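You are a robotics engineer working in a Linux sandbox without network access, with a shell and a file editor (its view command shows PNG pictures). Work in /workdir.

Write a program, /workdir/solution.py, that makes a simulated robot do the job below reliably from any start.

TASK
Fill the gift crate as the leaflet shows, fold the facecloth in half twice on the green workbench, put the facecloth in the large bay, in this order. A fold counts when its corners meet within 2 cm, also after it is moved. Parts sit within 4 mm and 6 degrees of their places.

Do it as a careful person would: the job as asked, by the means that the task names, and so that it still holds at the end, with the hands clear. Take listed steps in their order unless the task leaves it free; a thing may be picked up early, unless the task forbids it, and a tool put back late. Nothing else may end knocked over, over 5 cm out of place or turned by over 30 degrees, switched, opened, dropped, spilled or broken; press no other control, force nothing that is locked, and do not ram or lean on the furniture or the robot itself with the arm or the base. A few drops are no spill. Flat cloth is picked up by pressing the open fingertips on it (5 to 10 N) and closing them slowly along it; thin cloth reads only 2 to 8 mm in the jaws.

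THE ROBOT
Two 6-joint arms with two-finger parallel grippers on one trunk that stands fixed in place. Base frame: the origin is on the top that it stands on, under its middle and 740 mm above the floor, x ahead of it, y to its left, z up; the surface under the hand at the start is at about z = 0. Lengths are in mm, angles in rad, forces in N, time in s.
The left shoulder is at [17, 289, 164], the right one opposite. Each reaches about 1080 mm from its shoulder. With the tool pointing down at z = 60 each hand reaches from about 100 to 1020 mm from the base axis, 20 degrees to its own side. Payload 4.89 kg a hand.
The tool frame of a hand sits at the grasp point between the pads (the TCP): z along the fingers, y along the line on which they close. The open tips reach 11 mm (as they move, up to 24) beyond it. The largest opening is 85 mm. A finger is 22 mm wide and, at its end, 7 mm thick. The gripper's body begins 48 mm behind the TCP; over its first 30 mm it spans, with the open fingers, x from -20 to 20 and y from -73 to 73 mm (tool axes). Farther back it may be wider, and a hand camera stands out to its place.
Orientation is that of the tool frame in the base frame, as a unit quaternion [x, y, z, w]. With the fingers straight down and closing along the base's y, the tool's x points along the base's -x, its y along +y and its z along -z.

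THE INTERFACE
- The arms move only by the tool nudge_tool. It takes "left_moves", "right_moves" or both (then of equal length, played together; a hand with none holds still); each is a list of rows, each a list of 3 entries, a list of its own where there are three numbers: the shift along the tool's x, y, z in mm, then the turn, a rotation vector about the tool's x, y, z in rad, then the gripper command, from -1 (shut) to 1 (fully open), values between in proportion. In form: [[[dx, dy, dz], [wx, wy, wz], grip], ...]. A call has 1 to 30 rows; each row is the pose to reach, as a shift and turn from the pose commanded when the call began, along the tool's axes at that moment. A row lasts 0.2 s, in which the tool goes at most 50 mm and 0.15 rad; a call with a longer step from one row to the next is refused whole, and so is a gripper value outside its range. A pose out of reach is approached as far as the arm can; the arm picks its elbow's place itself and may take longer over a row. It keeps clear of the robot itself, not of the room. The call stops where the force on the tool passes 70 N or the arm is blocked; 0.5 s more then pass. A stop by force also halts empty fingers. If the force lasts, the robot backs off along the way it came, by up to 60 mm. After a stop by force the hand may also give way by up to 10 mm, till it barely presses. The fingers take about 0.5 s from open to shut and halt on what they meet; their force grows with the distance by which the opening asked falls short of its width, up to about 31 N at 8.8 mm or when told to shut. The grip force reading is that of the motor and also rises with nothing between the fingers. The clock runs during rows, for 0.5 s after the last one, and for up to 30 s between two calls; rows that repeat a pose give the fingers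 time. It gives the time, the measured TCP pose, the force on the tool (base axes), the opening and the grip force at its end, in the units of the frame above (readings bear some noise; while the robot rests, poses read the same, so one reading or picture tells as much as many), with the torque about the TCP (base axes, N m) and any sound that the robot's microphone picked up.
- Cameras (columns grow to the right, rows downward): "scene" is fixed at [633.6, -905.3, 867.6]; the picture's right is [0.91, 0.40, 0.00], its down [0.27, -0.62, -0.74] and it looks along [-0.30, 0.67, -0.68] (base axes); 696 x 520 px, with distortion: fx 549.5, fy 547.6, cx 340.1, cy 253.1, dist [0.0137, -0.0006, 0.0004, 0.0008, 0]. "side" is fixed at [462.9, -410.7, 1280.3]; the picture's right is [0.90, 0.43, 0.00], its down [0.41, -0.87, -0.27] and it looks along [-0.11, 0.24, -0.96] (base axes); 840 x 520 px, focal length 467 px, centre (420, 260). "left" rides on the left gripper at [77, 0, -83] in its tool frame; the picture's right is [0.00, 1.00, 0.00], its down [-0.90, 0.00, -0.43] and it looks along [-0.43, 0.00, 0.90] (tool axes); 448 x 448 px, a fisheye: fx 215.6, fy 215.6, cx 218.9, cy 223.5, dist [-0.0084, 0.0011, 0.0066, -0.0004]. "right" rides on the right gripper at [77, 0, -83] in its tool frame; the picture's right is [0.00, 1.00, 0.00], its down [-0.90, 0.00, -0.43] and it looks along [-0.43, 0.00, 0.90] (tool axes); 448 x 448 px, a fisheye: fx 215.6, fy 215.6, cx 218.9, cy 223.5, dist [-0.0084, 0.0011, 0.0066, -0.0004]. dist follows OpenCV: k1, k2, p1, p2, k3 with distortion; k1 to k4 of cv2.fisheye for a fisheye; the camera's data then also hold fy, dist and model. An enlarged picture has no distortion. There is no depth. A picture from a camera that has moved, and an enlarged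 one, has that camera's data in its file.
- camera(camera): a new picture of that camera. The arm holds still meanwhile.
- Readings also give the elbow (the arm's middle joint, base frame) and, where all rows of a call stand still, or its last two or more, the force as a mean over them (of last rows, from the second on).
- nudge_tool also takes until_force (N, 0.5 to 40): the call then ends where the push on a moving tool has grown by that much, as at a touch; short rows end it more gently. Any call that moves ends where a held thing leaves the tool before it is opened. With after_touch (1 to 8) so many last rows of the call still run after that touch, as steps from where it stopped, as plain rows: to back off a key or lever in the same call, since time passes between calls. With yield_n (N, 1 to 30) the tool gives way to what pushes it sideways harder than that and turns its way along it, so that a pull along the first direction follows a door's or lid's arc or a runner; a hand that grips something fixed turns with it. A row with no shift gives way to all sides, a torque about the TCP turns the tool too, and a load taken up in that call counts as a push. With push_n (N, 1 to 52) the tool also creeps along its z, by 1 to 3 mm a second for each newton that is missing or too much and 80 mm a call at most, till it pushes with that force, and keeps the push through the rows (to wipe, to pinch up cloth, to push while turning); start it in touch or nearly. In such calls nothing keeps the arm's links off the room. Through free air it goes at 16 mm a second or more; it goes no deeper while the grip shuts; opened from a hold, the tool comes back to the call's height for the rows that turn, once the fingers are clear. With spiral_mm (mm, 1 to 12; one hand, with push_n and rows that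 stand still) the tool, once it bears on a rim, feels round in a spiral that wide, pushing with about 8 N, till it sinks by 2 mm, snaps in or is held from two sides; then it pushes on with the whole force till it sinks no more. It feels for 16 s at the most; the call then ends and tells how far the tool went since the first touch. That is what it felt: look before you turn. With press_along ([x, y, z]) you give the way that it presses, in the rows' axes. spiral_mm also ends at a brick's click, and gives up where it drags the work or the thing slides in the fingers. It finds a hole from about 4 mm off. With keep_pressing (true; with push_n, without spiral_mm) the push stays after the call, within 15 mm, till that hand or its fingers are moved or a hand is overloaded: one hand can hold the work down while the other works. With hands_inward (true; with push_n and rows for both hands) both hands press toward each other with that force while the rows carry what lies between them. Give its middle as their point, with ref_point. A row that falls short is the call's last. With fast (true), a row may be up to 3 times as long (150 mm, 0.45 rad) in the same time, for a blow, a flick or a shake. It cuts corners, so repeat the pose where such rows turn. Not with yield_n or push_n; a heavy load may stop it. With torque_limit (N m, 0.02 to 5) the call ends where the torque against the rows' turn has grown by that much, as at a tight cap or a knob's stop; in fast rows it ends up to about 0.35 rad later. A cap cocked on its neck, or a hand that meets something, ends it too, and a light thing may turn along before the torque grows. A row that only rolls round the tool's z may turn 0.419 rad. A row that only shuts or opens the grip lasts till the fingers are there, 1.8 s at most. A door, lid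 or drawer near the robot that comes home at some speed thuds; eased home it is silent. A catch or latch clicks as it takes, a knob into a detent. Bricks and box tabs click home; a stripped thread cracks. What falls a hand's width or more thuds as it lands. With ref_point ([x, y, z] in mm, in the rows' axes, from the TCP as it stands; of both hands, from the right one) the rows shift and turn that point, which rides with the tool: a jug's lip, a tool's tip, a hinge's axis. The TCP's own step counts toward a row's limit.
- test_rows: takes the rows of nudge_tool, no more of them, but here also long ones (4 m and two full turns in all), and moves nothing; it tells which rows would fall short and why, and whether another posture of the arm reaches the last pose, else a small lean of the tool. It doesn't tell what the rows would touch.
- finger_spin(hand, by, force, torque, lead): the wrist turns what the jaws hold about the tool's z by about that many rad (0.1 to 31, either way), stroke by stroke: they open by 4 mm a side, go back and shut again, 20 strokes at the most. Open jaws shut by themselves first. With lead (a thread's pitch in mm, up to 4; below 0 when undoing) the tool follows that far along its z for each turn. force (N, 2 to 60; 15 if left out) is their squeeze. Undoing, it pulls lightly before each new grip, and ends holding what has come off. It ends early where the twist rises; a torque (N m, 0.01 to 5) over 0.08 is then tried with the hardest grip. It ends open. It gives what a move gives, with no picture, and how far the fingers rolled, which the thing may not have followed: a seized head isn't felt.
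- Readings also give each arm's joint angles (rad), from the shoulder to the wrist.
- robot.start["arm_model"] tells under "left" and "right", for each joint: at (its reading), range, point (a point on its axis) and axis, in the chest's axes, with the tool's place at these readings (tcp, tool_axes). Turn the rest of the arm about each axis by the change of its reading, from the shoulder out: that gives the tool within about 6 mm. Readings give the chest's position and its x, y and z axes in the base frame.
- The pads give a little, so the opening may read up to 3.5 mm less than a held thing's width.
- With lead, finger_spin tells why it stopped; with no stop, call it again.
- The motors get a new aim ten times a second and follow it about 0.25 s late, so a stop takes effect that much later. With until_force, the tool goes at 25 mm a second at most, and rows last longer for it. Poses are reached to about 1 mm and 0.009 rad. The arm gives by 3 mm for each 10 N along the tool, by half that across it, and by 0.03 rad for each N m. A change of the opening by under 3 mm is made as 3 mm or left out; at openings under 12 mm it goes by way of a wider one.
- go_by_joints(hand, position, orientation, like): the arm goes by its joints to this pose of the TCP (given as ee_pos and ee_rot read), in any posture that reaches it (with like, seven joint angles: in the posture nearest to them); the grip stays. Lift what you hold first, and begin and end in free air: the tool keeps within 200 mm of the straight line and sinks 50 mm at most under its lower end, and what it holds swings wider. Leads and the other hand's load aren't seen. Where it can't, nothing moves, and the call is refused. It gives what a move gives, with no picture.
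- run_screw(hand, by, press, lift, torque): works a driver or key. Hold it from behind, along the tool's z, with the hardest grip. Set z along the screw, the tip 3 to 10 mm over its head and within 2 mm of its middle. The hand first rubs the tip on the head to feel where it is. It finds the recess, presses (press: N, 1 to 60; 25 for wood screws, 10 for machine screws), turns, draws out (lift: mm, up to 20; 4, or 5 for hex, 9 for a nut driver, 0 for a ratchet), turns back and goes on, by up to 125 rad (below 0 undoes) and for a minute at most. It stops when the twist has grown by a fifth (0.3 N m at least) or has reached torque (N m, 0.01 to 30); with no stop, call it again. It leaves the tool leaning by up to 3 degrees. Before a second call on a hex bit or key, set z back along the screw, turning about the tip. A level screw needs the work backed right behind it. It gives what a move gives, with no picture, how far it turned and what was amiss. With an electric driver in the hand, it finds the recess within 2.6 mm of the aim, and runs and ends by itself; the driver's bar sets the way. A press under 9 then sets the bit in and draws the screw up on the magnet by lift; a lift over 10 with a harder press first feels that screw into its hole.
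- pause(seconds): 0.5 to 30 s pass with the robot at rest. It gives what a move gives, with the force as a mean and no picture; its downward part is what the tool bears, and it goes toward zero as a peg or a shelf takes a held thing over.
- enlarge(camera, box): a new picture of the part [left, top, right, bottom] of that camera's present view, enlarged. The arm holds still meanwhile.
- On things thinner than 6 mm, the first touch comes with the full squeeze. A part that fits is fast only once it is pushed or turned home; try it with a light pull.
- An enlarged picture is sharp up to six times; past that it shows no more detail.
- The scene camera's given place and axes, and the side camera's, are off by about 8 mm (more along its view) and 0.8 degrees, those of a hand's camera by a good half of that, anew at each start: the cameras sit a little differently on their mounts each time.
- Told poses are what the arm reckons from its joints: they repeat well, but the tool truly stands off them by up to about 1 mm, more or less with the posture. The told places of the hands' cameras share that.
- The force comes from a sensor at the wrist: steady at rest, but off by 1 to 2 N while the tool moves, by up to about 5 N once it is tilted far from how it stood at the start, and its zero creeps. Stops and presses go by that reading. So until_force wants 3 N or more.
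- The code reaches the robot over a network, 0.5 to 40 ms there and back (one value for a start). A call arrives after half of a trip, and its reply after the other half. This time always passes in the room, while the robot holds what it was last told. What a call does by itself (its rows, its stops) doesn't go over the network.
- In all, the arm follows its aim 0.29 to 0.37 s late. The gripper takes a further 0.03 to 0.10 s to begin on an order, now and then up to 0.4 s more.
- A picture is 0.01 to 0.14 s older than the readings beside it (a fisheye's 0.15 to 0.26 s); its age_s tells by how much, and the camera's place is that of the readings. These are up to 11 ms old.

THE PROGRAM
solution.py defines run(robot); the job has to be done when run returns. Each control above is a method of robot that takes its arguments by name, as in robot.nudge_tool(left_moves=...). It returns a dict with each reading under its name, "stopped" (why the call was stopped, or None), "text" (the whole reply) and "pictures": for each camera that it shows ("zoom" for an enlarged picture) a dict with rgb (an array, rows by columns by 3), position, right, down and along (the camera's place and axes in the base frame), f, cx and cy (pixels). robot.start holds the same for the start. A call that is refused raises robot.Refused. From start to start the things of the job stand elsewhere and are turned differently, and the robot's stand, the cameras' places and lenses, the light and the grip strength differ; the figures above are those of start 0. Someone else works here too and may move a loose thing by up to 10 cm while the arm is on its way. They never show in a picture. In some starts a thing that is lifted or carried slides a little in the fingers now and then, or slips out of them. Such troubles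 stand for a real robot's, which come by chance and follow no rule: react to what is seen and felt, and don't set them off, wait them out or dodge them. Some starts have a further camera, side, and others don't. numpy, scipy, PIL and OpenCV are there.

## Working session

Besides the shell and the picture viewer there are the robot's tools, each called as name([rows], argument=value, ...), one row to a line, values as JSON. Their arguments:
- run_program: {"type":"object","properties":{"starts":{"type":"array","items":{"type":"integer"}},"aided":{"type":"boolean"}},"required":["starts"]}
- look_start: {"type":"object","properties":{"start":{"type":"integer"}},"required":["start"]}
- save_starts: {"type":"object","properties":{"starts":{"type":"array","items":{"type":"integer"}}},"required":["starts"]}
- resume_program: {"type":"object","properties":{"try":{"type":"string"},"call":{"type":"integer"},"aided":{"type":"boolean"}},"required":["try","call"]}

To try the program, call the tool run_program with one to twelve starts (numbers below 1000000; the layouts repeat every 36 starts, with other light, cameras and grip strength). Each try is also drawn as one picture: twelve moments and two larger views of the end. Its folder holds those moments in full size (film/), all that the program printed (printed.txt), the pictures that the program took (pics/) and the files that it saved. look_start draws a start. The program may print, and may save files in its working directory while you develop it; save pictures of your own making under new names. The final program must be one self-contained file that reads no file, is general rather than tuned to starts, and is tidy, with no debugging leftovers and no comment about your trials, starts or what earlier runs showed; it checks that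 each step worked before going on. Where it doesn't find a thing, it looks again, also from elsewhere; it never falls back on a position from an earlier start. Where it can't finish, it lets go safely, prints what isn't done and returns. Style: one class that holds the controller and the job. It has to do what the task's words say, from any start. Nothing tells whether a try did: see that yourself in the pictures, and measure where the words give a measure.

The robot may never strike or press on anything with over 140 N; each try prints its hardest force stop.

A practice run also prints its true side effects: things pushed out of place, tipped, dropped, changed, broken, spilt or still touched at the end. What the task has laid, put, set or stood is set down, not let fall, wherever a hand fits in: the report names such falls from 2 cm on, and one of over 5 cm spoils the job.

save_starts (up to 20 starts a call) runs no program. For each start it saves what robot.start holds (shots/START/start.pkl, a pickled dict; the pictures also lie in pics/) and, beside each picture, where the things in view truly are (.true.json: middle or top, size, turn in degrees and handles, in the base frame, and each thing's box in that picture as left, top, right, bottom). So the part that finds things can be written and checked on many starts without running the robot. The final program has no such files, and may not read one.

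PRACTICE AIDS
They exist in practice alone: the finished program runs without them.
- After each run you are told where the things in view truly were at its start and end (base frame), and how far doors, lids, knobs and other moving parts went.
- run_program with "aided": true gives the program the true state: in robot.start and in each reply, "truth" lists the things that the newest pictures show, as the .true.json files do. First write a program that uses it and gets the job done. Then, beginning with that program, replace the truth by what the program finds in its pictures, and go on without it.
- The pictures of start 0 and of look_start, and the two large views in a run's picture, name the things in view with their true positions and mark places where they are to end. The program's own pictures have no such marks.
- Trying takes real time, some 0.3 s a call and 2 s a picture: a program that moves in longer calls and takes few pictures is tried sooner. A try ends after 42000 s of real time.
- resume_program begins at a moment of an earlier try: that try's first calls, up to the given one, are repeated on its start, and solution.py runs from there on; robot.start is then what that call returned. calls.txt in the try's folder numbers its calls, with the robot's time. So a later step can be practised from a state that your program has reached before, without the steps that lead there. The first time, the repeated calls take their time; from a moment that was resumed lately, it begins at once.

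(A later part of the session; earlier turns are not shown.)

```bash
cd /workdir; sed -n 1,345p parts/40_cloth.py
```

```text
    # ------------------------------------------------------------------ seeing the cloth

    def find_cloth(self):
        """The middle of the cloth, searched for from one place after another."""
        for eye in ((480.0, 330.0), (560.0, 150.0), (420.0, 520.0), (520.0, -80.0)):
            self.travel("left", self.over("left", eye, 540.0, 0.0, 0.3), gap=FULL_GAP)
            view = self.look("left")
            self.widen_bench(view)
            for pixels in self.blobs(view, "pink", 7000.0, 150000.0):
                return self.on_level(view, pixels.mean(axis=0), 10.0) * [1.0, 1.0, 0.0]
        raise RuntimeError("the facecloth was not found")

    def cloth_outline(self, view, level):
        """The outline of the cloth on a level, anticlockwise in steps of 2 mm; None unless the view shows all of it."""
        pink = cv2.resize(self.shade(view, "pink"), None, fx=2, fy=2, interpolation=cv2.INTER_LINEAR) > 0.5
        contours = cv2.findContours(cv2.morphologyEx(pink.astype(np.uint8), cv2.MORPH_OPEN, np.ones((3, 3))),
                                    cv2.RETR_EXTERNAL, cv2.CHAIN_APPROX_NONE)[0]
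        if not contours:
            return None
        outline = self.on_level(view, (max(contours, key=cv2.contourArea)[:, 0] - 0.5) / 2, level)
        area = cv2.contourArea(outline[:, :2].astype(np.float32), True)
        if abs(area) < 7000.0 or not self.visible(view, outline).all():
            return None
        outline = ndimage.gaussian_filter1d(outline[::int(np.sign(area))], 1.5, axis=0, mode="wrap") * [1.0, 1.0, 0.0]
        closed = np.r_[outline, outline[:1]]
        run = np.r_[0.0, np.cumsum(np.linalg.norm(np.diff(closed, axis=0), axis=1))]
        return np.stack([np.interp(np.arange(0.0, run[-1], 2.0), run, column) for column in closed.T], axis=1)

    def see_cloth(self, half=230.0, level=4.0):
        """Look at the cloth from above and give its outline."""
        self.park("right")
        for _ in range(4):
            middle = self.find_cloth() if self.cloth is None else self.cloth
            eyes = [middle + [x, 0.0, z] for z in (500.0, 440.0) for x in (0.0, -60.0, 60.0, -120.0)]
            views = self.look_from("left", eyes, self.patch(middle, half, half), 0.0)
            outline = self.cloth_outline(views[0], level) if views else None
            self.cloth = None if outline is None else (outline.min(axis=0) + outline.max(axis=0)) / 2
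            if outline is not None and np.linalg.norm(self.cloth - middle) < 70.0:
                return outline
            half = 270.0
        raise RuntimeError("the facecloth cannot be made out")

    def tip(self, outline, index):
        """An outline at one of its places: the lines to both sides, and how much it looks like a corner of the cloth."""
        sides, crookedness = {}, 0.0
        for sense in (1, -1):
            points = outline[(index + sense * np.arange(3, 24)) % len(outline)]
            way = np.linalg.svd(points - points.mean(axis=0), full_matrices=False)[2][0]
            sides[sense] = way * np.sign(way @ (points[-1] - points[0]))
            crookedness += np.std(points @ np.cross(UP, way))
        angle = (self.bearing(sides[-1]) - self.bearing(sides[1])) % (2 * np.pi)
        return {"index": index, "point": outline[index], "sides": sides, "angle": angle,
                "merit": -abs(angle - np.pi / 2) - 0.3 * crookedness}

    @staticmethod
    def inner_angles(outline):
        angles = 0.0
        for steps in (6, 14):
            ahead, behind = np.roll(outline, -steps, axis=0) - outline, np.roll(outline, steps, axis=0) - outline
            angles = angles + (np.arctan2(behind[:, 1], behind[:, 0]) - np.arctan2(ahead[:, 1], ahead[:, 0])) % (2 * np.pi) / 2
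        return angles

    def cloth_tips(self, outline):
        """The pointed places of an outline, the likeliest corner first."""
        angles = self.inner_angles(outline)
        indices = np.flatnonzero((angles == ndimage.minimum_filter1d(angles, 21, mode="wrap")) & (angles < 2.45))
        return sorted((self.tip(outline, index) for index in indices), key=lambda tip: -tip["merit"])

    def neighbours(self, outline):
        """Pairs of places that may be the two ends of one edge, the likeliest first; the outline runs from the one to the other.

        A hem that lies free is as long as the cloth is wide, and has no notch where other folds come over it.
        """
        tips, pairs, notches = self.cloth_tips(outline), [], np.maximum(self.inner_angles(outline) - np.pi - 0.2, 0.0)
        ends = list(itertools.permutations(tips, 2))
        ends += [(tip, self.tip(outline, (tip["index"] + sense * 125) % len(outline)))[::sense] for tip in tips[:2] for sense in (1, -1)]
        for first, second in ends:
            steps = np.arange(1 + (second["index"] - first["index"]) % len(outline))
            if 130.0 < np.linalg.norm(second["point"] - first["point"]) < CLOTH_SIDE + 25.0:
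                worse, better = sorted((first["merit"], second["merit"]))
                pairs.append((0.7 * worse + 1.5 * better - abs(2.0 * len(steps) - CLOTH_SIDE) / 70.0
                              - 2.0 * notches[(first["index"] + steps) % len(outline)].max(), first, second))
        return [pair[1:] for pair in sorted(pairs, key=lambda pair: -pair[0])]

    @staticmethod
    def share(outline):
        """How much of the spread cloth's area an outline covers."""
        return cv2.contourArea(outline[:, :2].astype(np.float32)) / CLOTH_SIDE**2

    @staticmethod
    def rectangle(outline):
        """The places where an outline comes nearest to the corners of its bounding rectangle, and how well it fills that."""
        points = outline[:, :2].astype(np.float32)
        frame = cv2.minAreaRect(points)
        indices = np.sort(cdist(cv2.boxPoints(frame), points).argmin(axis=1))
        return outline[indices], cv2.contourArea(points) / np.prod(frame[1])

    # ------------------------------------------------------------------ handling the cloth with both hands

    def pinch_place(self, tip, sense, inset):
        """Where the fingers pinch near a tip, and the way along the held edge, which leaves the tip in this sense."""
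        along = tip["sides"][sense]
        inward = self.turn(UP * sense * np.arctan2(inset, PINCH_ASIDE) * min(tip["angle"] / (np.pi / 2), 1.0)) @ along
        return tip["point"] + np.hypot(PINCH_ASIDE, inset) * inward, along

    def pinch_pose(self, hand, place, along, lean, tilt, flip=0):
        """The pose with the shut fingertips at a place, closing across a way, leant and then tilted."""
        axes = self.turn([*tilt, 0.0]) @ self.axes(self.at(place, None, self.bearing(along) + flip * np.pi, lean))
        return self.pose_of(hand, place - self.tip_reach(0.0) * axes[:, 2], axes)

    def cloth_room(self, hand, pose):
        """The clearance of a hand that works the cloth; its wrist, which lies low when it tilts, keeps well off the things."""
        return self.clearance(hand, pose, PINCH_GAP - 8.0, spare=20.0)

    def leans(self, hand, place, along, free):
        """The leans that a hand may take: to pinch, or where its tilt is not free, only such as keep its fingertips level."""
        leans = [np.zeros(2)] + [self.lean_to(along, angle) for angle in (0.15, -0.15, 0.3, -0.3, 0.45, -0.45, 0.6, -0.6)]
        if free and place[2] > 50.0:
            leans += [self.lean_to(place - self.base(hand), angle) for angle in (0.15, 0.3, 0.45, 0.6)]
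        if free and place[2] > 0.0:
            leans += [lean + self.lean_to(np.cross(UP, along), tilt) for lean in leans[:7] for tilt in (0.25, -0.25)]
        return leans

    def stance(self, places, flips):
        """Poses of the hands for these places, ways and tilts, leant as little as will do; None if no lean helps."""
        options = [[(lean @ lean, hand, self.pinch_pose(hand, place, along, lean, tilt, flips[hand]), {}) for lean in self.leans(hand, place, along, not tilt.any())]
                   for hand, (place, along, tilt) in places.items()]
        for choice in sorted(itertools.product(*options), key=lambda choice: sum(option[0] for option in choice)):
            for _, hand, pose, known in choice:
                if not known:
                    known.update(clear=self.cloth_room(hand, pose) > 5.0, arm=self.arm_spheres(hand, pose, PINCH_GAP))
            if all(option[3]["clear"] for option in choice) and (len(choice) < 2 or self.spheres_apart(choice[0][3]["arm"], choice[1][3]["arm"]) > 32.0):
                return {hand: pose for _, hand, pose, _ in choice}
        return None

    def stances(self, stations, flips):
        """The stances at a row of stations; None unless they and the ways between them are clear."""
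        found = []
        for places in stations:
            found.append(self.stance(places, flips))
            if found[-1] is None:
                return None
        for before, after in zip(found, found[1:]):
            if any(abs(after[hand][5] - pose[5]) > np.pi for hand, pose in before.items()):
                return None
            for share in (0.25, 0.5, 0.75):
                poses = {hand: pose + share * (after[hand] - pose) for hand, pose in before.items()}
                if (min(self.cloth_room(hand, pose) for hand, pose in poses.items()) < 2.0
                        or (len(poses) > 1 and self.arms_apart(poses, PINCH_GAP) < 24.0)):
                    return None
        return found

    def edge(self, corners):
        """The edge from one corner to the next, as its middle and heading; ahead of it, to its left, lies the cloth."""
        return np.r_[(corners[0][:2] + corners[1][:2]) / 2, self.bearing(corners[1] - corners[0])]

    def by_edge(self, edge, along=0.0, ahead=0.0, height=0.0):
        return np.r_[edge[:2], height] + along * self.heading(edge[2]) + ahead * self.heading(edge[2] + np.pi / 2)

    def moved_edge(self, edge, along=0.0, ahead=0.0, turn=0.0):
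        return np.r_[self.by_edge(edge, along, ahead)[:2], edge[2] + turn]

    def blend(self, first, second, share):
        return first + share * (np.r_[second[:2], self.wrap(second[2], first[2])] - first)

    def station(self, offsets, edge, ahead, height, tilt=0.0):
        """The places of hands at these offsets along an edge, so far ahead of it and above it, with the fingertips swung ahead by the tilts."""
        return {hand: (self.by_edge(edge, offset, ahead, height), -np.copysign(1.0, offset) * self.heading(edge[2]),
                       self.lean_to(self.heading(edge[2] + np.pi / 2), angle))
                for (hand, offset), angle in zip(offsets.items(), np.broadcast_to(tilt, len(offsets)))}

    def plan_lead(self, stations, holding=False):
        """Stances for a row of stations, with the hands turned as they hold the cloth or else so that they lean least; None if there are none."""
        plans = filter(None, (self.stances(stations, dict(zip(HANDS, flips))) for flips in itertools.product((0, 1), repeat=2)))
        plans = [plan for plan in plans if not holding or all(abs(pose[5] - self.pose(hand)[5]) < 1.5 for hand, pose in plan[0].items())]
        return min(plans, default=None, key=lambda plan: sum(np.linalg.norm(pose[3:5]) for stance in plan for pose in stance.values()))

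    def in_reach(self, stances):
        """Whether the robot itself finds that its hands can go through these stances from where they stand."""
        moves = {}
        for hand in stances[0]:
            place, axes = self.tool(hand)
            moves[hand + "_moves"] = [self.row(hand, axes.T @ (stance[hand][:3] - place), Rotation.from_matrix(axes.T @ self.axes(stance[hand])).as_rotvec())
                                      for stance in stances]
        try:
            return "every row is in reach" in self.robot.test_rows(**moves)["text"]
        except self.robot.Refused:
            return False

    def begin_lead(self, plans, gap):
        """Bring the open hands over the start of the first of these plans that the robot can follow, and give that plan."""
        for plan in itertools.islice(plans, 6):
            self.come_over(plan["stances"][1], gap)
            if self.in_reach(plan["stances"]):
                return plan
        raise RuntimeError("the hands cannot take the facecloth where it lies")

    def course(self, hand, stations, lean, flip):
        """One hand's poses at a row of stations with one lean throughout, and its arm all along the way; None unless that is clear."""
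        poses = [self.pinch_pose(hand, place, along, self.lean_to(along, lean), tilt, flip) for place, along, tilt in (places[hand] for places in stations)]
        way = poses[::-1] + [pose + share * (after - pose) for pose, after in zip(poses, poses[1:]) for share in (1 / 3, 2 / 3)]
        if np.abs(np.diff(poses, axis=0)[:, 5]).max() > np.pi or not all(self.cloth_room(hand, pose) > 4.0 for pose in way):
            return None
        return {"hand": hand, "lean": lean, "poses": poses, "arms": [self.arm_spheres(hand, pose, PINCH_GAP) for pose in way]}

    def steady_leads(self, stations):
        """Rows of stances for a row of stations in which each hand keeps its lean, the least leant first."""
        options = []
        for hand in list(stations[0])[::-1]:
            courses = (self.course(hand, stations, lean, flip) for lean in (0.0, 0.15, -0.15, 0.3, -0.3, 0.45, -0.45, 0.6, -0.6) for flip in (0, 1))
            options.insert(0, list(filter(None, courses)))
            if not options[0]:
                return
        for choice in sorted(itertools.product(*options), key=lambda choice: sum(course["lean"]**2 for course in choice)):
            if len(choice) < 2 or all(self.spheres_apart(*arms) > 26.0 for arms in zip(choice[0]["arms"], choice[1]["arms"])):
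                yield [{course["hand"]: course["poses"][number] for course in choice} for number in range(len(stations))]

    def station_room(self, places):
        """The room of both arms at a station, with the leans that suit best."""
        options = []
        for hand, (place, along, tilt) in places.items():
            poses = {lean: self.pinch_pose(hand, place, along, self.lean_to(along, lean), tilt) for lean in (0.0, 0.2, 0.45)}
            options.append([(self.clearance(hand, pose, PINCH_GAP), lean, self.arm_spheres(hand, pose, PINCH_GAP)) for lean, pose in poses.items()])
        return max(min(left[0], right[0], self.spheres_apart(left[2], right[2]) - 25.0) - 10.0 * (left[1] + right[1])
                   if min(left[0], right[0]) > -50.0 else -100.0 for left, right in itertools.product(*options))

    def bench_free(self, line, depth):
        """How much bare bench lies around cloth of this depth that is laid ahead of a line."""
        others = np.r_[self.obstacles["crate"][::3], self.obstacles["leaflet"][:29], self.obstacles["leaflet"][28:260:29], self.rings([(0.0, 110.0)]) + self.base("left")]
        half, axes, middle = np.array([CLOTH_SIDE / 2, depth / 2]), self.turn(UP * line[2]), self.by_edge(line, 0.0, depth / 2)
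        return min(self.bench_room(middle + self.patch(0.0, *half) @ axes.T), (np.abs((others - middle) @ axes)[:, :2] - half).max(axis=1).min())

    def lane_station(self, lane, width, along, height):
        """Both hands across a lane, the right one near its edge."""
        return self.station({"left": width, "right": -0.0}, self.moved_edge(lane, along, PINCH_ASIDE, np.pi / 2), 0.0, height)

    def choose_lane(self):
        """The line on the left of the crate beside which the cloth can lie flat with the most room for both arms."""
        options = []
        for x, angle in itertools.product(np.arange(380.0, 560.0, 20.0), (0.0, -0.2, -0.4, -0.6, -0.8)):
            lanes = [np.array([x, self.things["crate"]["place"][1] + y, angle]) for y in np.arange(130.0, 340.0, 5.0)]
            for lane in [lane for lane in lanes if self.bench_free(lane, CLOTH_SIDE) > 15.0][:7:3]:
                room = min(self.bench_free(lane, CLOTH_SIDE) - 10.0, 25.0)
                for along, height in ((135.0, 0.0), (-115.0, 0.0), (175.0, 280.0), (-115.0, 90.0)):
                    room = min(room, self.station_room(self.lane_station(lane, CLOTH_SIDE - 2 * PINCH_ASIDE, along, height))) if room > -15.0 else room
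                options.append((room - np.linalg.norm(lane[:2] - self.base("right")[:2]) / 40.0, lane))
        if not options:
            raise RuntimeError("there is no room on the bench to fold the facecloth")
        return max(options, key=lambda option: option[0])[1]

    def strip_fits(self, hem):
        """Whether the hands can finish the first fold and make the second with the lower hem on this line."""
        return any(self.second_folds(self.ahead_of(hem, CLOTH_SIDE, 143.0))) and bool(self.plan_lead(self.return_path(hem)))

    def strip_lines(self):
        """Lines on the left of the crate along which the hems can lie after the first fold, the roomiest first."""
        options = []
        for x, angle in itertools.product(np.arange(320.0, 520.0, 20.0), (0.0, -0.2, -0.4, -0.6, -0.8)):
            lines = [np.array([x, self.things["crate"]["place"][1] + y, angle]) for y in np.arange(130.0, 340.0, 5.0)]
            for line in [line for line in lines if self.bench_free(line, CLOTH_SIDE / 2) > 26.0][:7:3]:
                stations = [self.station({"left": 50.0, "right": -50.0}, self.moved_edge(line, along, CLOTH_SIDE / 4, np.pi / 2), 0.0, height, P["tilt2"])
                            for along, height in ((CLOTH_SIDE / 2 - 11.0, 0.0), (-CLOTH_SIDE / 2, 50.0))]
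                room = min(self.station_room(places) for places in stations + self.return_path(line)[-2:-1])
                options.append((min(room, 40.0) - np.linalg.norm(line[:2] - self.base("right")[:2]) / 40.0, line))
        for _, line in sorted(options, key=lambda option: -option[0])[:16]:
            if all(self.strip_fits(self.moved_edge(line, *off)) for off in ((0.0, -8.0), (-10.0, 0.0), (10.0, 0.0), (0.0, 8.0))):
                yield line

    def make_room_to_fold(self):
        """Choose where to fold. If the leaflet would be in the way there, it is slid to the right, just past the foot of that arm."""
        spots = [np.array([self.base("right")[0] + 178.0, self.leaflet_home[1] - aside, 0.0]) for aside in (110.0, 180.0, 50.0, 240.0)]
        for spot in [self.leaflet_home] + spots:
            if not self.leaflet_is_at(spot):
                leaflet, way = self.things["leaflet"], self.leaflet_way(spot)
                self.note_leaflet(spot)
                enough = way and len(list(itertools.islice(self.strip_lines(), 3))) == 3
                self.note("leaflet", leaflet)
                if not enough or not self.slide_leaflet(spot):
                    continue
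            self.strips = list(itertools.islice(self.strip_lines(), 4))
            if len(self.strips) > 2:
                break
        self.strips = self.strips or list(itertools.islice(self.strip_lines(), 4))
        if not self.strips:
            raise RuntimeError("there is no room on the bench to fold the facecloth")
        self.lane = self.choose_lane()

    def lead(self, stances, step=22.0):
        paths = {hand: [self.pose(hand)] for hand in stances[0]}
        for stance, (hand, path) in itertools.product(stances, paths.items()):
            path.append(self.near(stance[hand], path[-1]))
        if not self.drive({hand: path[1:] for hand, path in paths.items()}, step=step):
            raise RuntimeError(f"the arms were stopped: {self.now['stopped']}")

    def carry(self, stances, step=22.0):
        self.lead(stances, step)
        if any(self.opening(hand) < 1.0 for hand in stances[0]):
            raise RuntimeError("the fingers do not hold the facecloth")

    def moved(self, stance, shift):
        return {hand: self.shifted(pose, shift) for hand, pose in stance.items()}

    def come_over(self, high, gap):
        for hand in high:
            self.travel(hand, high[hand], gap=gap)

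    def touch(self, low):
        """Bring the open fingertips down on the cloth."""
        self.lead([self.moved(low, UP * 30.0)], 30.0)
        for hand, pose in low.items():
            self.move(hand, self.near(self.shifted(pose, -UP * 12.0), self.pose(hand)), step=4.0, until_force=4.0)

    def work_jaws(self, hands, gap, still, **options):
        """Open or shut the fingers slowly; the finger on one side stays where it is."""
        moves, first = {hand + "_moves": [] for hand in hands}, dict(self.gap)
        for share, hand in itertools.product(np.arange(-3, 13) / 8, hands):
            self.gap[hand] = first[hand] + (gap - first[hand]) * float(np.clip(share - 0.125, 0.0, 1.0))
            shift = np.sign(self.tool(hand)[1][:, 1] @ still) * (first[hand] - gap) / 2
            moves[hand + "_moves"].append(self.row(hand, (0.0, np.clip(share, 0.0, 1.0) * shift, 0.0)))
        if self.call("nudge_tool", **moves, **options)["stopped"]:
            self.set_gap(hands, gap, rows=2)

    def release_path(self, line, ahead, height, way=1.0):
        """Stops that set a held edge down at a place before a line, and then sweep the flap that was in the fingers onward."""
        return [(line, ahead + way * onward, height + rise) for onward, rise in ((0.0, 0.0), (14.0, 1.0), (26.0, 14.0), (28.0, 85.0))]

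    def lay_down(self, stances):
        """Go through stances that end with those of a release path, and let the cloth go on the way."""
        self.carry(stances[:-3], 12.0)
        self.set_gap(list(stances[0]), RELEASE_GAP, rows=3)
        self.lead(stances[-3:], 12.0)

    def spread_path(self, width, shorter=0.0):
        """Stations that hang the cloth over the far end of the lane and draw it down along that."""
        length = CLOTH_SIDE - PINCH_INSET - PINCH_GAP / 2
        path = ((shorter - 25.0, length + 50.0), (shorter - 20.0, length + 8.0), (0.42 * length + shorter / 2, 0.8 * length), (0.75 * length, 0.52 * length),
                (length - 12.0, 55.0), (length + 10.0, 25.0), (length + 30.0, 50.0), (length + 30.0, 110.0))
        return [self.lane_station(self.lane, width, CLOTH_SIDE / 2 + 6.0 - along, height) for along, height in path]

    def spread_plans(self, pairs, inset):
        """Plans to lift the cloth by the edge between a pair of tips and to hang it over the lane, from where it can be drawn down."""
        wide = CLOTH_SIDE - 2 * PINCH_ASIDE
        for (first, second), crossed in itertools.product(pairs, (1, -1)):
            places = (self.pinch_place(first, 1, inset), self.pinch_place(second, -1, inset))
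```

```bash
cd /workdir; sed -n 346,700p parts/40_cloth.py
```

```text
            width = np.linalg.norm(places[0][0] - places[1][0])
            across = crossed * (places[1][0] - places[0][0]) @ self.heading(self.lane[2] + np.pi / 2) / width
            grips = dict(zip(HANDS[::-crossed], places))
            start = [{hand: (grips[hand][0] + UP * height, grips[hand][1], np.zeros(2)) for hand in HANDS} for height in (0.0, 90.0)]
            for along, shorter in ((0.0, 0.0), (70.0, 50.0)) if across > -0.5 and self.plan_lead(start) else ():
                hanging = [self.lane_station(self.lane, apart, along, wide + 30.0) for apart in (width, wide)]
                stances = self.plan_lead(start + hanging + self.spread_path(wide, shorter))
                if stances:
                    yield {"stances": stances, "along": along, "width": width, "inward": np.cross(UP, places[1][0] - places[0][0])}
                    break

    def spread(self, pairs, peel):
        """Lift the cloth by an edge, pull that straight and draw the cloth down in the lane.

        A pinch takes all layers. To peel, one fingertip rests on the uppermost layer while the other pushes its edge up against it.
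        """
        plan = self.begin_lead(self.spread_plans(pairs, P["reach1"] - PINCH_GAP / 2 if peel else PINCH_INSET), PINCH_GAP)
        self.touch(plan["stances"][0])
        if peel:
            self.work_jaws(HANDS, 0.0, plan["inward"], push_n=P["push1"])
        else:
            self.set_gap(HANDS, 0.0, rows=5, push_n=7.0)
        self.carry(plan["stances"][1:2])
        self.carry(plan["stances"][2:3])
        across, pose, wide = self.heading(self.lane[2] + np.pi / 2), self.pose("left"), CLOTH_SIDE - 2 * PINCH_ASIDE
        self.move("left", self.shifted(pose, (wide + 45.0 - plan["width"]) * across), step=5.0, until_force=4.0)
        width = plan["width"] + (self.pose("left") - pose)[:3] @ across - 6.0
        hanging = [self.lane_station(self.lane, width, plan["along"], wide + 30.0)]
        plans = (self.plan_lead(hanging + self.spread_path(width, shorter), holding=True) for shorter in (0.0, 30.0, 60.0, 100.0))
        stances = next((stances for stances in plans if stances and self.in_reach(stances)), None)
        if stances is None:
            raise RuntimeError("the hands cannot draw the facecloth down")
        self.lead(stances[:-2])
        self.set_gap(HANDS, PINCH_GAP, rows=2)
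        self.lead(stances[-2:])
        self.cloth = self.by_edge(self.lane, 0.0, CLOTH_SIDE / 2)

    def into_lane(self, outline, outward):
        """Ways that draw a tip of the cloth across the lane, for the tip that is farthest out in a direction first; the last takes an edge."""
        middle = self.by_edge(self.lane, 0.0, CLOTH_SIDE / 2)
        starts = [np.r_[tip["point"][:2], self.bearing(tip["sides"][1] + tip["sides"][-1]) - np.pi / 2]
                  for tip in sorted(self.cloth_tips(outline), key=lambda tip: -tip["point"] @ outward)]
        for start, beyond in itertools.product(starts + [self.edge(self.facing(outline, outline.mean(axis=0) - middle))], (140.0, 70.0, 0.0)):
            yield start, self.moved_edge(np.r_[middle[:2], start[2]], 0.0, beyond)

    def tug_plans(self, ways, tilt):
        for start, end in ways:
            rise = 1.0 if self.crate_depth(self.by_edge(start)[None], CRATE_HALF[:2]) > 0.0 else 0.0
            path = [(start, 12.0, 13.0 * rise), (start, 12.0, 90.0 + 30.0 * rise), (start, 60.0, 85.0 + 60.0 * rise),
                    (self.blend(start, end, 0.6), 0.0, 120.0 + 60.0 * rise), *self.release_path(end, 0.0, 25.0)]
            for stances in itertools.islice(self.steady_leads([self.station({"left": 0.0}, *stop, tilt) for stop in path]), 1):
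                yield {"stances": stances, "inward": self.heading(start[2] + np.pi / 2)}

    def tug(self, ways, tilt=0.001):
        """The left hand peels the cloth up at an edge and draws that over the rest to another line; more tilt takes more layers."""
        plan = self.begin_lead(self.tug_plans(ways, tilt), PINCH_GAP)
        self.touch(plan["stances"][0])
        self.work_jaws(["left"], 0.0, plan["inward"], push_n=6.0)
        self.carry(plan["stances"][2:4], 18.0)
        self.lay_down(plan["stances"][4:])
        self.cloth = self.by_edge(self.lane, 0.0, CLOTH_SIDE / 2)

    def let_cloth_go(self):
        """Set the cloth down on the bare bench, wherever the hands have got to with it, and take them off it."""
        poses = {hand: self.pose(hand) for hand in HANDS if self.gap[hand] == 0.0}
        if poses:
            way = self.by_edge(self.lane, 0.0, CLOTH_SIDE / 2) - np.mean(list(poses.values()), axis=0)[:3]
            for share in (0.0, 0.3, 0.6, 1.0):
                low = {hand: self.at(pose[:3] + share * way, 55.0, pose[5]) for hand, pose in poses.items()}
                if all(self.clearance(hand, pose) > 10.0 for hand, pose in low.items()):
                    break
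            self.drive({hand: [self.at(low[hand], max(pose[2], 120.0), pose[5], pose[3:5]), low[hand]] for hand, pose in poses.items()}, step=22.0)
            self.set_gap(list(poses), PINCH_GAP, rows=2)
        for hand in HANDS:
            if self.pose(hand)[2] < 130.0:
                self.move(hand, self.at(self.pose(hand), 150.0, self.pose(hand)[5]), step=25.0)

    def corner_near(self, view, guess, outward, level=4.0):
        """The outermost point of the cloth in a level direction, near a guess; None if no corner is seen there."""
        span = np.arange(-55.0, 56.0)
        points = guess + np.stack(np.broadcast_arrays(span[:, None], span[None, :], level), axis=-1)
        pink = ndimage.binary_opening(self.sample(self.shade(view, "pink"), self.project(view, points)) > 0.5, np.ones((3, 3)))
        if not 0.02 < pink.mean() < 0.75:
            return None
        corner = points[pink][np.argsort(points[pink] @ outward)[-8:]].mean(axis=0) * [1.0, 1.0, 0.0]
        return corner if np.abs(corner - guess).max() < 50.0 and self.visible(view, corner + self.patch(0.0, 8.0, 8.0)).all() else None

    def top_corner(self, view, corner, ways, level):
        """The corner of the uppermost layer near a corner whose sides run these ways: going outward, the light first drops at its edges."""
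        span, offsets, slopes = np.arange(-40.0, 90.0, 0.5), np.arange(-35.0, 45.0, 0.5), np.linspace(-0.3, 0.3, 21)
        points = corner + UP * level + span[:, None, None] * ways[0] + span[None, :, None] * ways[1]
        light = np.log(self.sample(view["rgb"][..., 0].astype(np.float32), self.project(view, points)) + 8.0)
        light[~self.visible(view, points)] = np.nan
        drops = [np.nan_to_num(ndimage.gaussian_filter(image, (1.7, 2.0), order=(1, 0))) for image in (light, light.T)]
        found = np.zeros(2)
        for run in (np.arange(26.0, 50.0), np.arange(8.0, 34.0), np.arange(4.0, 24.0)):
            edges = []
            for drop, begin in zip(drops, found[::-1]):
                lines = np.broadcast_arrays(begin + run, offsets[:, None, None] + slopes[:, None] * (run - run.mean()))
                strengths = np.percentile(self.sample(drop, 2.0 * (np.stack(lines, axis=-1) - span[0])), 35, axis=2)
                best = strengths.max(axis=1)
                peaks = np.flatnonzero((best == ndimage.maximum_filter1d(best, 9)) & (best > 0.016))
                if not len(peaks):
                    return None
                edges.append(offsets[peaks[-1]] - slopes[strengths[peaks[-1]].argmax()] * min(run.mean(), 400.0 / run.mean()))
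            found = np.array(edges)
        return corner + found @ ways

    def see_corner(self, corners, number, level):
        """A corner of the folded cloth from close above: that of its uppermost layer, and then those that stand out farthest."""
        corner, ways = corners[number], np.array([self.unit(corners[(number + step) % 4] - corners[number]) for step in (1, -1)])
        eyes = [corner + inward * ways.sum(axis=0) + UP * height for height in (225.0, 275.0) for inward in (0.0, 25.0, -25.0)]
        for view in self.look_from("left", eyes, self.patch(corner + 10.0 * ways.sum(axis=0), 75.0, 75.0), 0.0):
            found = [self.top_corner(view, corner, ways, 1.5 * level + 3.0)]
            found += [self.corner_near(view, corner, -self.heading(angle)[:2] @ ways, level) for angle in (0.4, np.pi / 4, np.pi / 2 - 0.4)]
            if all(point is not None for point in found):
                return np.array(found)
        self.cloth = None
        raise RuntimeError("the facecloth does not lie as it did")

    def see_ends(self, hands, ends, level, within):
        """The ends of an edge of the cloth, as these hands see them near where they are expected; one that is hidden goes by the other."""
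        edge, shifts = self.edge(ends), []
        for hand, end, sign in zip(hands, ends, (-1.0, 1.0)):
            found = self.corner_near(self.look(hand, end, 60.0), end, self.by_edge(edge, sign, -1.0) - self.by_edge(edge), level)
            shifts.append(None if found is None or np.linalg.norm(found - end) > within else found - end)
        self.report("ends", ends, shifts)
        seen = [shift for shift in shifts if shift is not None]
        if not seen:
            self.cloth = None
            raise RuntimeError("the facecloth does not lie as it did")
        return ends + [seen[0] if shift is None else shift for shift in shifts]

    def ahead_of(self, line, width, depth):
        """The corners of cloth that lies ahead of a line, from the edge on that line on."""
        return np.array([self.by_edge(line, along * width / 2, ahead * depth) for along, ahead in ((-1, 0), (1, 0), (1, 1), (-1, 1))])

    def free_hem(self, outline):
        """The ends of the far hem, if the cloth is spread and that hem lies free; else None."""
        if self.share(outline) > 0.64:
            for first, second in itertools.permutations([tip for tip in self.cloth_tips(outline) if tip["merit"] > -0.45], 2):
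                hem, run = second["point"] - first["point"], 2.0 * ((second["index"] - first["index"]) % len(outline))
                if CLOTH_SIDE - 15.0 < np.linalg.norm(hem) and run < CLOTH_SIDE + 16.0 and self.unit(hem) @ self.heading(self.lane[2] + np.pi / 2) > 0.85:
                    return np.array([first["point"], second["point"]])
        return None

    def hem_stations(self, stops, slack=0.0):
        half = (CLOTH_SIDE - slack) / 2 - P["aside1"] - 1.0
        return [self.station({"left": -half, "right": half}, *stop) for stop in stops]

    def return_path(self, hem):
        """Stations that bring the held hem back onto the lower one, a little towards its near end: in the second fold it lies inside, and gains."""
        line = self.moved_edge(hem, -P["shift"], 0.0, P["skew"] / CLOTH_SIDE)
        return self.hem_stations([(line, 115.0, 88.0), (line, P["flap1"] + 20.0, 50.0), *self.release_path(line, P["flap1"], P["high1"], -1.0)], P["slack"])

    def return_stances(self, ends):
        stances = self.plan_lead(self.return_path(self.edge(ends)), holding=True)
        if stances is None:
            raise RuntimeError("the hands cannot lay the hem down")
        return stances

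    def landing_path(self, line):
        """Stations that lay the lower half of the hanging cloth down from a line."""
        hanging = CLOTH_SIDE - P["reach1"] - 5.0
        return self.hem_stations([(line, ahead, hanging + rise) for ahead, rise in ((-8.0, 50.0), (-10.0, 6.0), (90.0, -38.0), (140.0, -95.0), (145.0, -145.0))])

    def first_folds(self, ends):
        """Plans to lift the cloth by the hem between these ends, lay its lower half down from a line and bring the hem back to that."""
        start, reach, half = self.edge(ends[::-1]), P["gap1"] / 2 - P["reach1"], np.linalg.norm(ends[1] - ends[0]) / 2 - P["aside1"]
        for line in self.strips:
            path = [(start, reach, 0.0), (start, reach, 90.0), (self.blend(start, line, 0.33), -10.0, 190.0), (self.blend(start, line, 0.67), -10.0, 270.0)]
            stances = self.plan_lead([self.station({"left": -half, "right": half}, *stop) for stop in path] + self.landing_path(line) + self.return_path(line))
            if stances:
                yield {"stances": stances, "line": line}

    def land(self, line, stances):
        """Lay the lower half of the hanging cloth down until its hem lies straight, near enough to a line; gives that hem's ends."""
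        aim = line
        for _ in range(4):
            self.carry(stances, 18.0)
            ends = self.see_ends(HANDS, self.ahead_of(line, CLOTH_SIDE, 0.0)[:2], 4.0, 48.0)
            if np.linalg.norm(ends[1] - ends[0]) > CLOTH_SIDE - 14.0 and self.strip_fits(self.edge(ends)):
                return ends
            aim = aim + np.clip(line - self.edge(ends), -15.0, 15.0) * [1.0, 1.0, 0.0]
            stances = self.plan_lead(self.landing_path(aim)[2::-2] + self.landing_path(aim)[1:], holding=True) or []
            if not stances:
                break
        raise RuntimeError("the lower hem does not come to lie as it should")

    def first_fold(self, ends):
        """Fold the cloth to a strip; gives the ends of its lower hem."""
        plan = self.begin_lead(self.first_folds(ends), P["gap1"])
        stances = plan["stances"]
        shifts = self.see_ends(HANDS[::-1], ends, 4.0, 16.0) - ends
        self.touch({hand: self.shifted(stances[0][hand], shift) for hand, shift in zip(HANDS[::-1], shifts)})
        self.work_jaws(HANDS, 0.0, self.heading(self.edge(ends)[2] + np.pi / 2), push_n=P["push1"])
        self.carry(stances[1:2])
        self.carry(stances[2:5])
        lower = self.land(plan["line"], stances[5:9])
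        self.carry(self.return_stances(lower)[:2], 14.0)
        lower = self.see_ends(HANDS, lower, 4.0, 14.0)
        self.lay_down(self.return_stances(lower)[1:])
        self.cloth = self.by_edge(self.edge(lower), 0.0, CLOTH_SIDE / 4)
        return lower

    def second_folds(self, corners):
        """Plans to lead the far end of the strip in an arc onto its near end. Its hems run from the first corner to the second."""
        width = np.linalg.norm(corners[2] + corners[3] - corners[0] - corners[1]) / 2
        goal, start = (self.moved_edge(np.r_[end[:2], self.bearing(corners[1] - corners[0]) + np.pi / 2], width / 2) for end in corners[:2])
        offsets, reach, flap = {"left": width / 2 - P["aside3"], "right": P["aside2"] - width / 2}, P["reach2"], P["flap2"]
        path = [(start, reach - P["gap2"] / 2, 0.0), (start, reach - P["gap2"] / 2, 80.0), (start, reach + 20.0, 45.0), (start, 95.0, 88.0), (start, 155.0, 106.0),
                (start, 215.0, 90.0), (goal, -flap - 20.0, 58.0), *self.release_path(goal, -flap, P["high2"])]
        for stances in itertools.islice(self.steady_leads([self.station(offsets, *stop, P["tilt2"]) for stop in path]), 2):
            yield {"stances": stances}

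    def second_fold(self, corners):
        """Fold the strip in half."""
        stances = self.begin_lead(self.second_folds(corners), P["gap2"])["stances"]
        self.see_ends(("right", "left"), corners[1:3], 8.0, 25.0)
        self.touch(stances[0])
        self.work_jaws(HANDS, 0.0, corners[0] - corners[1], push_n=P["push2"])
        self.carry(stances[2:4], 16.0)
        self.carry(stances[4:7], 16.0)
        self.lay_down(stances[7:])
        self.cloth = (3.0 * (corners[0] + corners[3]) + corners[1] + corners[2]) / 8.0

    def facing(self, outline, way):
        """The corners of the cloth, beginning with those of the edge that faces a way."""
        corners = self.rectangle(outline)[0]
        return np.roll(corners, -np.argmax((corners + np.roll(corners, -1, axis=0)) @ way), axis=0)

    def as_tips(self, first, second):
        """The ends of a straight edge as a pair of tips."""
        along = self.unit(second - first)
        return tuple({"point": point, "sides": {1: along, -1: -along}, "angle": np.pi / 2} for point in (first, second))

    def fold_twice(self, hem, allowed):
        """Make both folds and give the corners of the folded cloth, those of the second crease first.

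        Where the cloth's own corners lie farther apart than allowed, or will after the second fold, it is spread again, which gives None.
        """
        lower = self.first_fold(hem)
        along = self.unit(lower[1] - lower[0])
        ahead = np.cross(UP, along)
        corners = self.facing(self.see_cloth(level=8.0), -ahead)
        seen = np.array([self.see_corner(corners, number, 8.0) for number in (0, 1)])
        upper = seen[:, 0]
        apart = max(np.linalg.norm(upper - lower - [np.zeros(3), -INNER_GAIN * along], axis=1))
        strayed = max(cdist(points, [points[0], end]).min(axis=1).max() for points, end in zip(seen, lower))
        self.report("strip", lower, upper, apart, strayed)
        if not self.accept("strip", max(apart, 1.5 * strayed), allowed):
            self.spread([self.as_tips(*upper)], peel=True)
            return None
        self.second_fold(np.r_[lower + np.outer((upper - lower) @ ahead / 2, ahead), corners[2:]])
        corners = self.facing(self.see_cloth(level=15.0), along)
        seen = self.see_corner(corners, 3, 15.0)
        points = np.r_[seen, lower[:1], upper[:1]]
        self.report("packet", points, cdist(points, points).max())
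        if not self.accept("packet", cdist(points, points).max(), allowed):
            tail = self.edge([corners[2], seen[0]])
            self.tug([(self.moved_edge(tail, aside), self.moved_edge(tail, aside, CLOTH_SIDE - 20.0)) for aside in (0.0, -25.0, 25.0)], 0.12)
            self.spread([self.as_tips(*self.facing(self.see_cloth(level=8.0), -ahead)[:2])], peel=True)
            return None
        return corners

    def accept(self, stage, apart, allowed):
        return apart <= allowed

    def fold_cloth(self):
        """Spread the cloth until a hem lies free, and fold it twice. Gives the corners of the folded cloth, those of the second crease first."""
        allowed, failures, doubled = 16.5, 0, -1
        for attempt in range(36):
            try:
                outline = self.see_cloth()
                hem = None if failures else self.free_hem(outline)
                on_crate = self.crate_depth(outline, CRATE_HALF[:2]).max() > 10.0
                doubled = max(doubled + 1, 2 * (self.rectangle(outline)[1] > 0.88)) if self.share(outline) < 0.6 else 0
                if hem is not None:
                    corners = self.fold_twice(hem, allowed)
                    if corners is not None:
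                        return corners
                    allowed += 0.75 if allowed < 20.0 else 3.0
                elif failures % 3 == 2 or on_crate:
                    self.tug(self.into_lane(outline, self.heading(2.4 * attempt * (not on_crate) - np.pi / 2)))
                else:
                    pairs = self.neighbours(outline)[:5]
                    skipped = max(doubled - 2, 0) % 3
                    self.spread(pairs[skipped:] + pairs[:skipped], peel=doubled > 1)
                failures = 0
            except RuntimeError as trouble:
                print("Trying again:", trouble)
                failures += 1
                self.let_cloth_go()
        raise RuntimeError("the facecloth could not be folded neatly")

    def put_away_plans(self, corners):
        """Plans to take the folded cloth by the crease between its first two corners and trail it over the left wall into the large bay."""
        crate, start = self.things["crate"], self.moved_edge(self.edge(corners), 0.0, P["reach3"])
        wall = np.r_[self.placed(crate, [LARGE_BAY[0], CRATE_HALF[1], 0.0])[:2], self.bearing(crate["axes"][:, 0])]
        entry, open_place = self.moved_edge(wall, 0.0, 65.0), self.moved_edge(start, 0.0, -P["gap3"] / 2)
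        path = [(open_place, 0.0, 0.0), (open_place, 0.0, 90.0), (start, -8.0, 28.0), (self.blend(start, entry, 0.5), 0.0, 30.0), (entry, 0.0, 36.0),
                (wall, 30.0, 64.0), (wall, -20.0, 66.0), (wall, -65.0, 52.0), (wall, -105.0, 36.0),
                (wall, -145.0, CRATE_FLOOR + 23.0), (wall, -152.0, CRATE_FLOOR + 37.0), (wall, -152.0, 120.0)]
        for hand in HANDS:
            stations = [self.station({hand: 0.0}, *stop, P["tilt3"]) for stop in path]
            yield from ({"stances": stances} for stances in itertools.islice(self.steady_leads(stations), 3))

    def put_away(self, corners):
        """The inner fingertip holds the folded cloth down while the outer one turns its crease up against it; then it is trailed into the bay."""
        stances = self.begin_lead(self.put_away_plans(corners), P["gap3"])["stances"]
        hand, = stances[0]
        self.see_ends((hand, hand), corners[:2], 15.0, 16.0)
        self.touch(stances[0])
        self.work_jaws([hand], 0.0, self.heading(self.edge(corners)[2] + np.pi / 2), push_n=P["push3"])
        self.carry(stances[2:5], 14.0)
        self.carry(stances[5:9], 12.0)
        self.carry(stances[9:10], 12.0)
        self.set_gap(hand, 44.0, rows=3)
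        self.lead(stances[10:], 16.0)
        self.cloth = self.placed(self.things["crate"], [LARGE_BAY[0], 0.0, 0.0]) * [1.0, 1.0, 0.0]

    def crate_depth(self, points, half, middle=0.0):
        """How far points lie inside a rectangle in the crate."""
        crate = self.things["crate"]
        return (half - np.abs(((points - crate["place"]) @ crate["axes"])[:, :2] - [middle, 0.0])).min(axis=1)

    def place_cloth(self, corners, allowed):
        """Put the folded cloth into the large bay. True if it is then seen there with its corners no farther apart than allowed."""
        for _ in range(3):
            try:
                self.find_crate_again("left")
                self.put_away(corners)
            except RuntimeError as trouble:
                print("Trying again:", trouble)
                self.let_cloth_go()
            outline = self.see_cloth(level=16.0)
            if self.rectangle(outline)[1] < 0.82 or not 0.19 < self.share(outline) < 0.32:
                return False
            if self.crate_depth(outline, LARGE_BAY[1:], LARGE_BAY[0]).min() > -5.0:
                seen = self.see_corner(self.facing(outline, -self.things["crate"]["axes"][:, 1]), 3, CRATE_FLOOR + 15.0)
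                self.report("bay", seen, cdist(seen, seen).max())
                return self.accept("bay", cdist(seen, seen).max(), allowed)
            if self.crate_depth(outline, CRATE_HALF[:2]).max() > 0.0:
                return False
            corners = self.facing(outline, corners[0] - corners[3])
        return False
```

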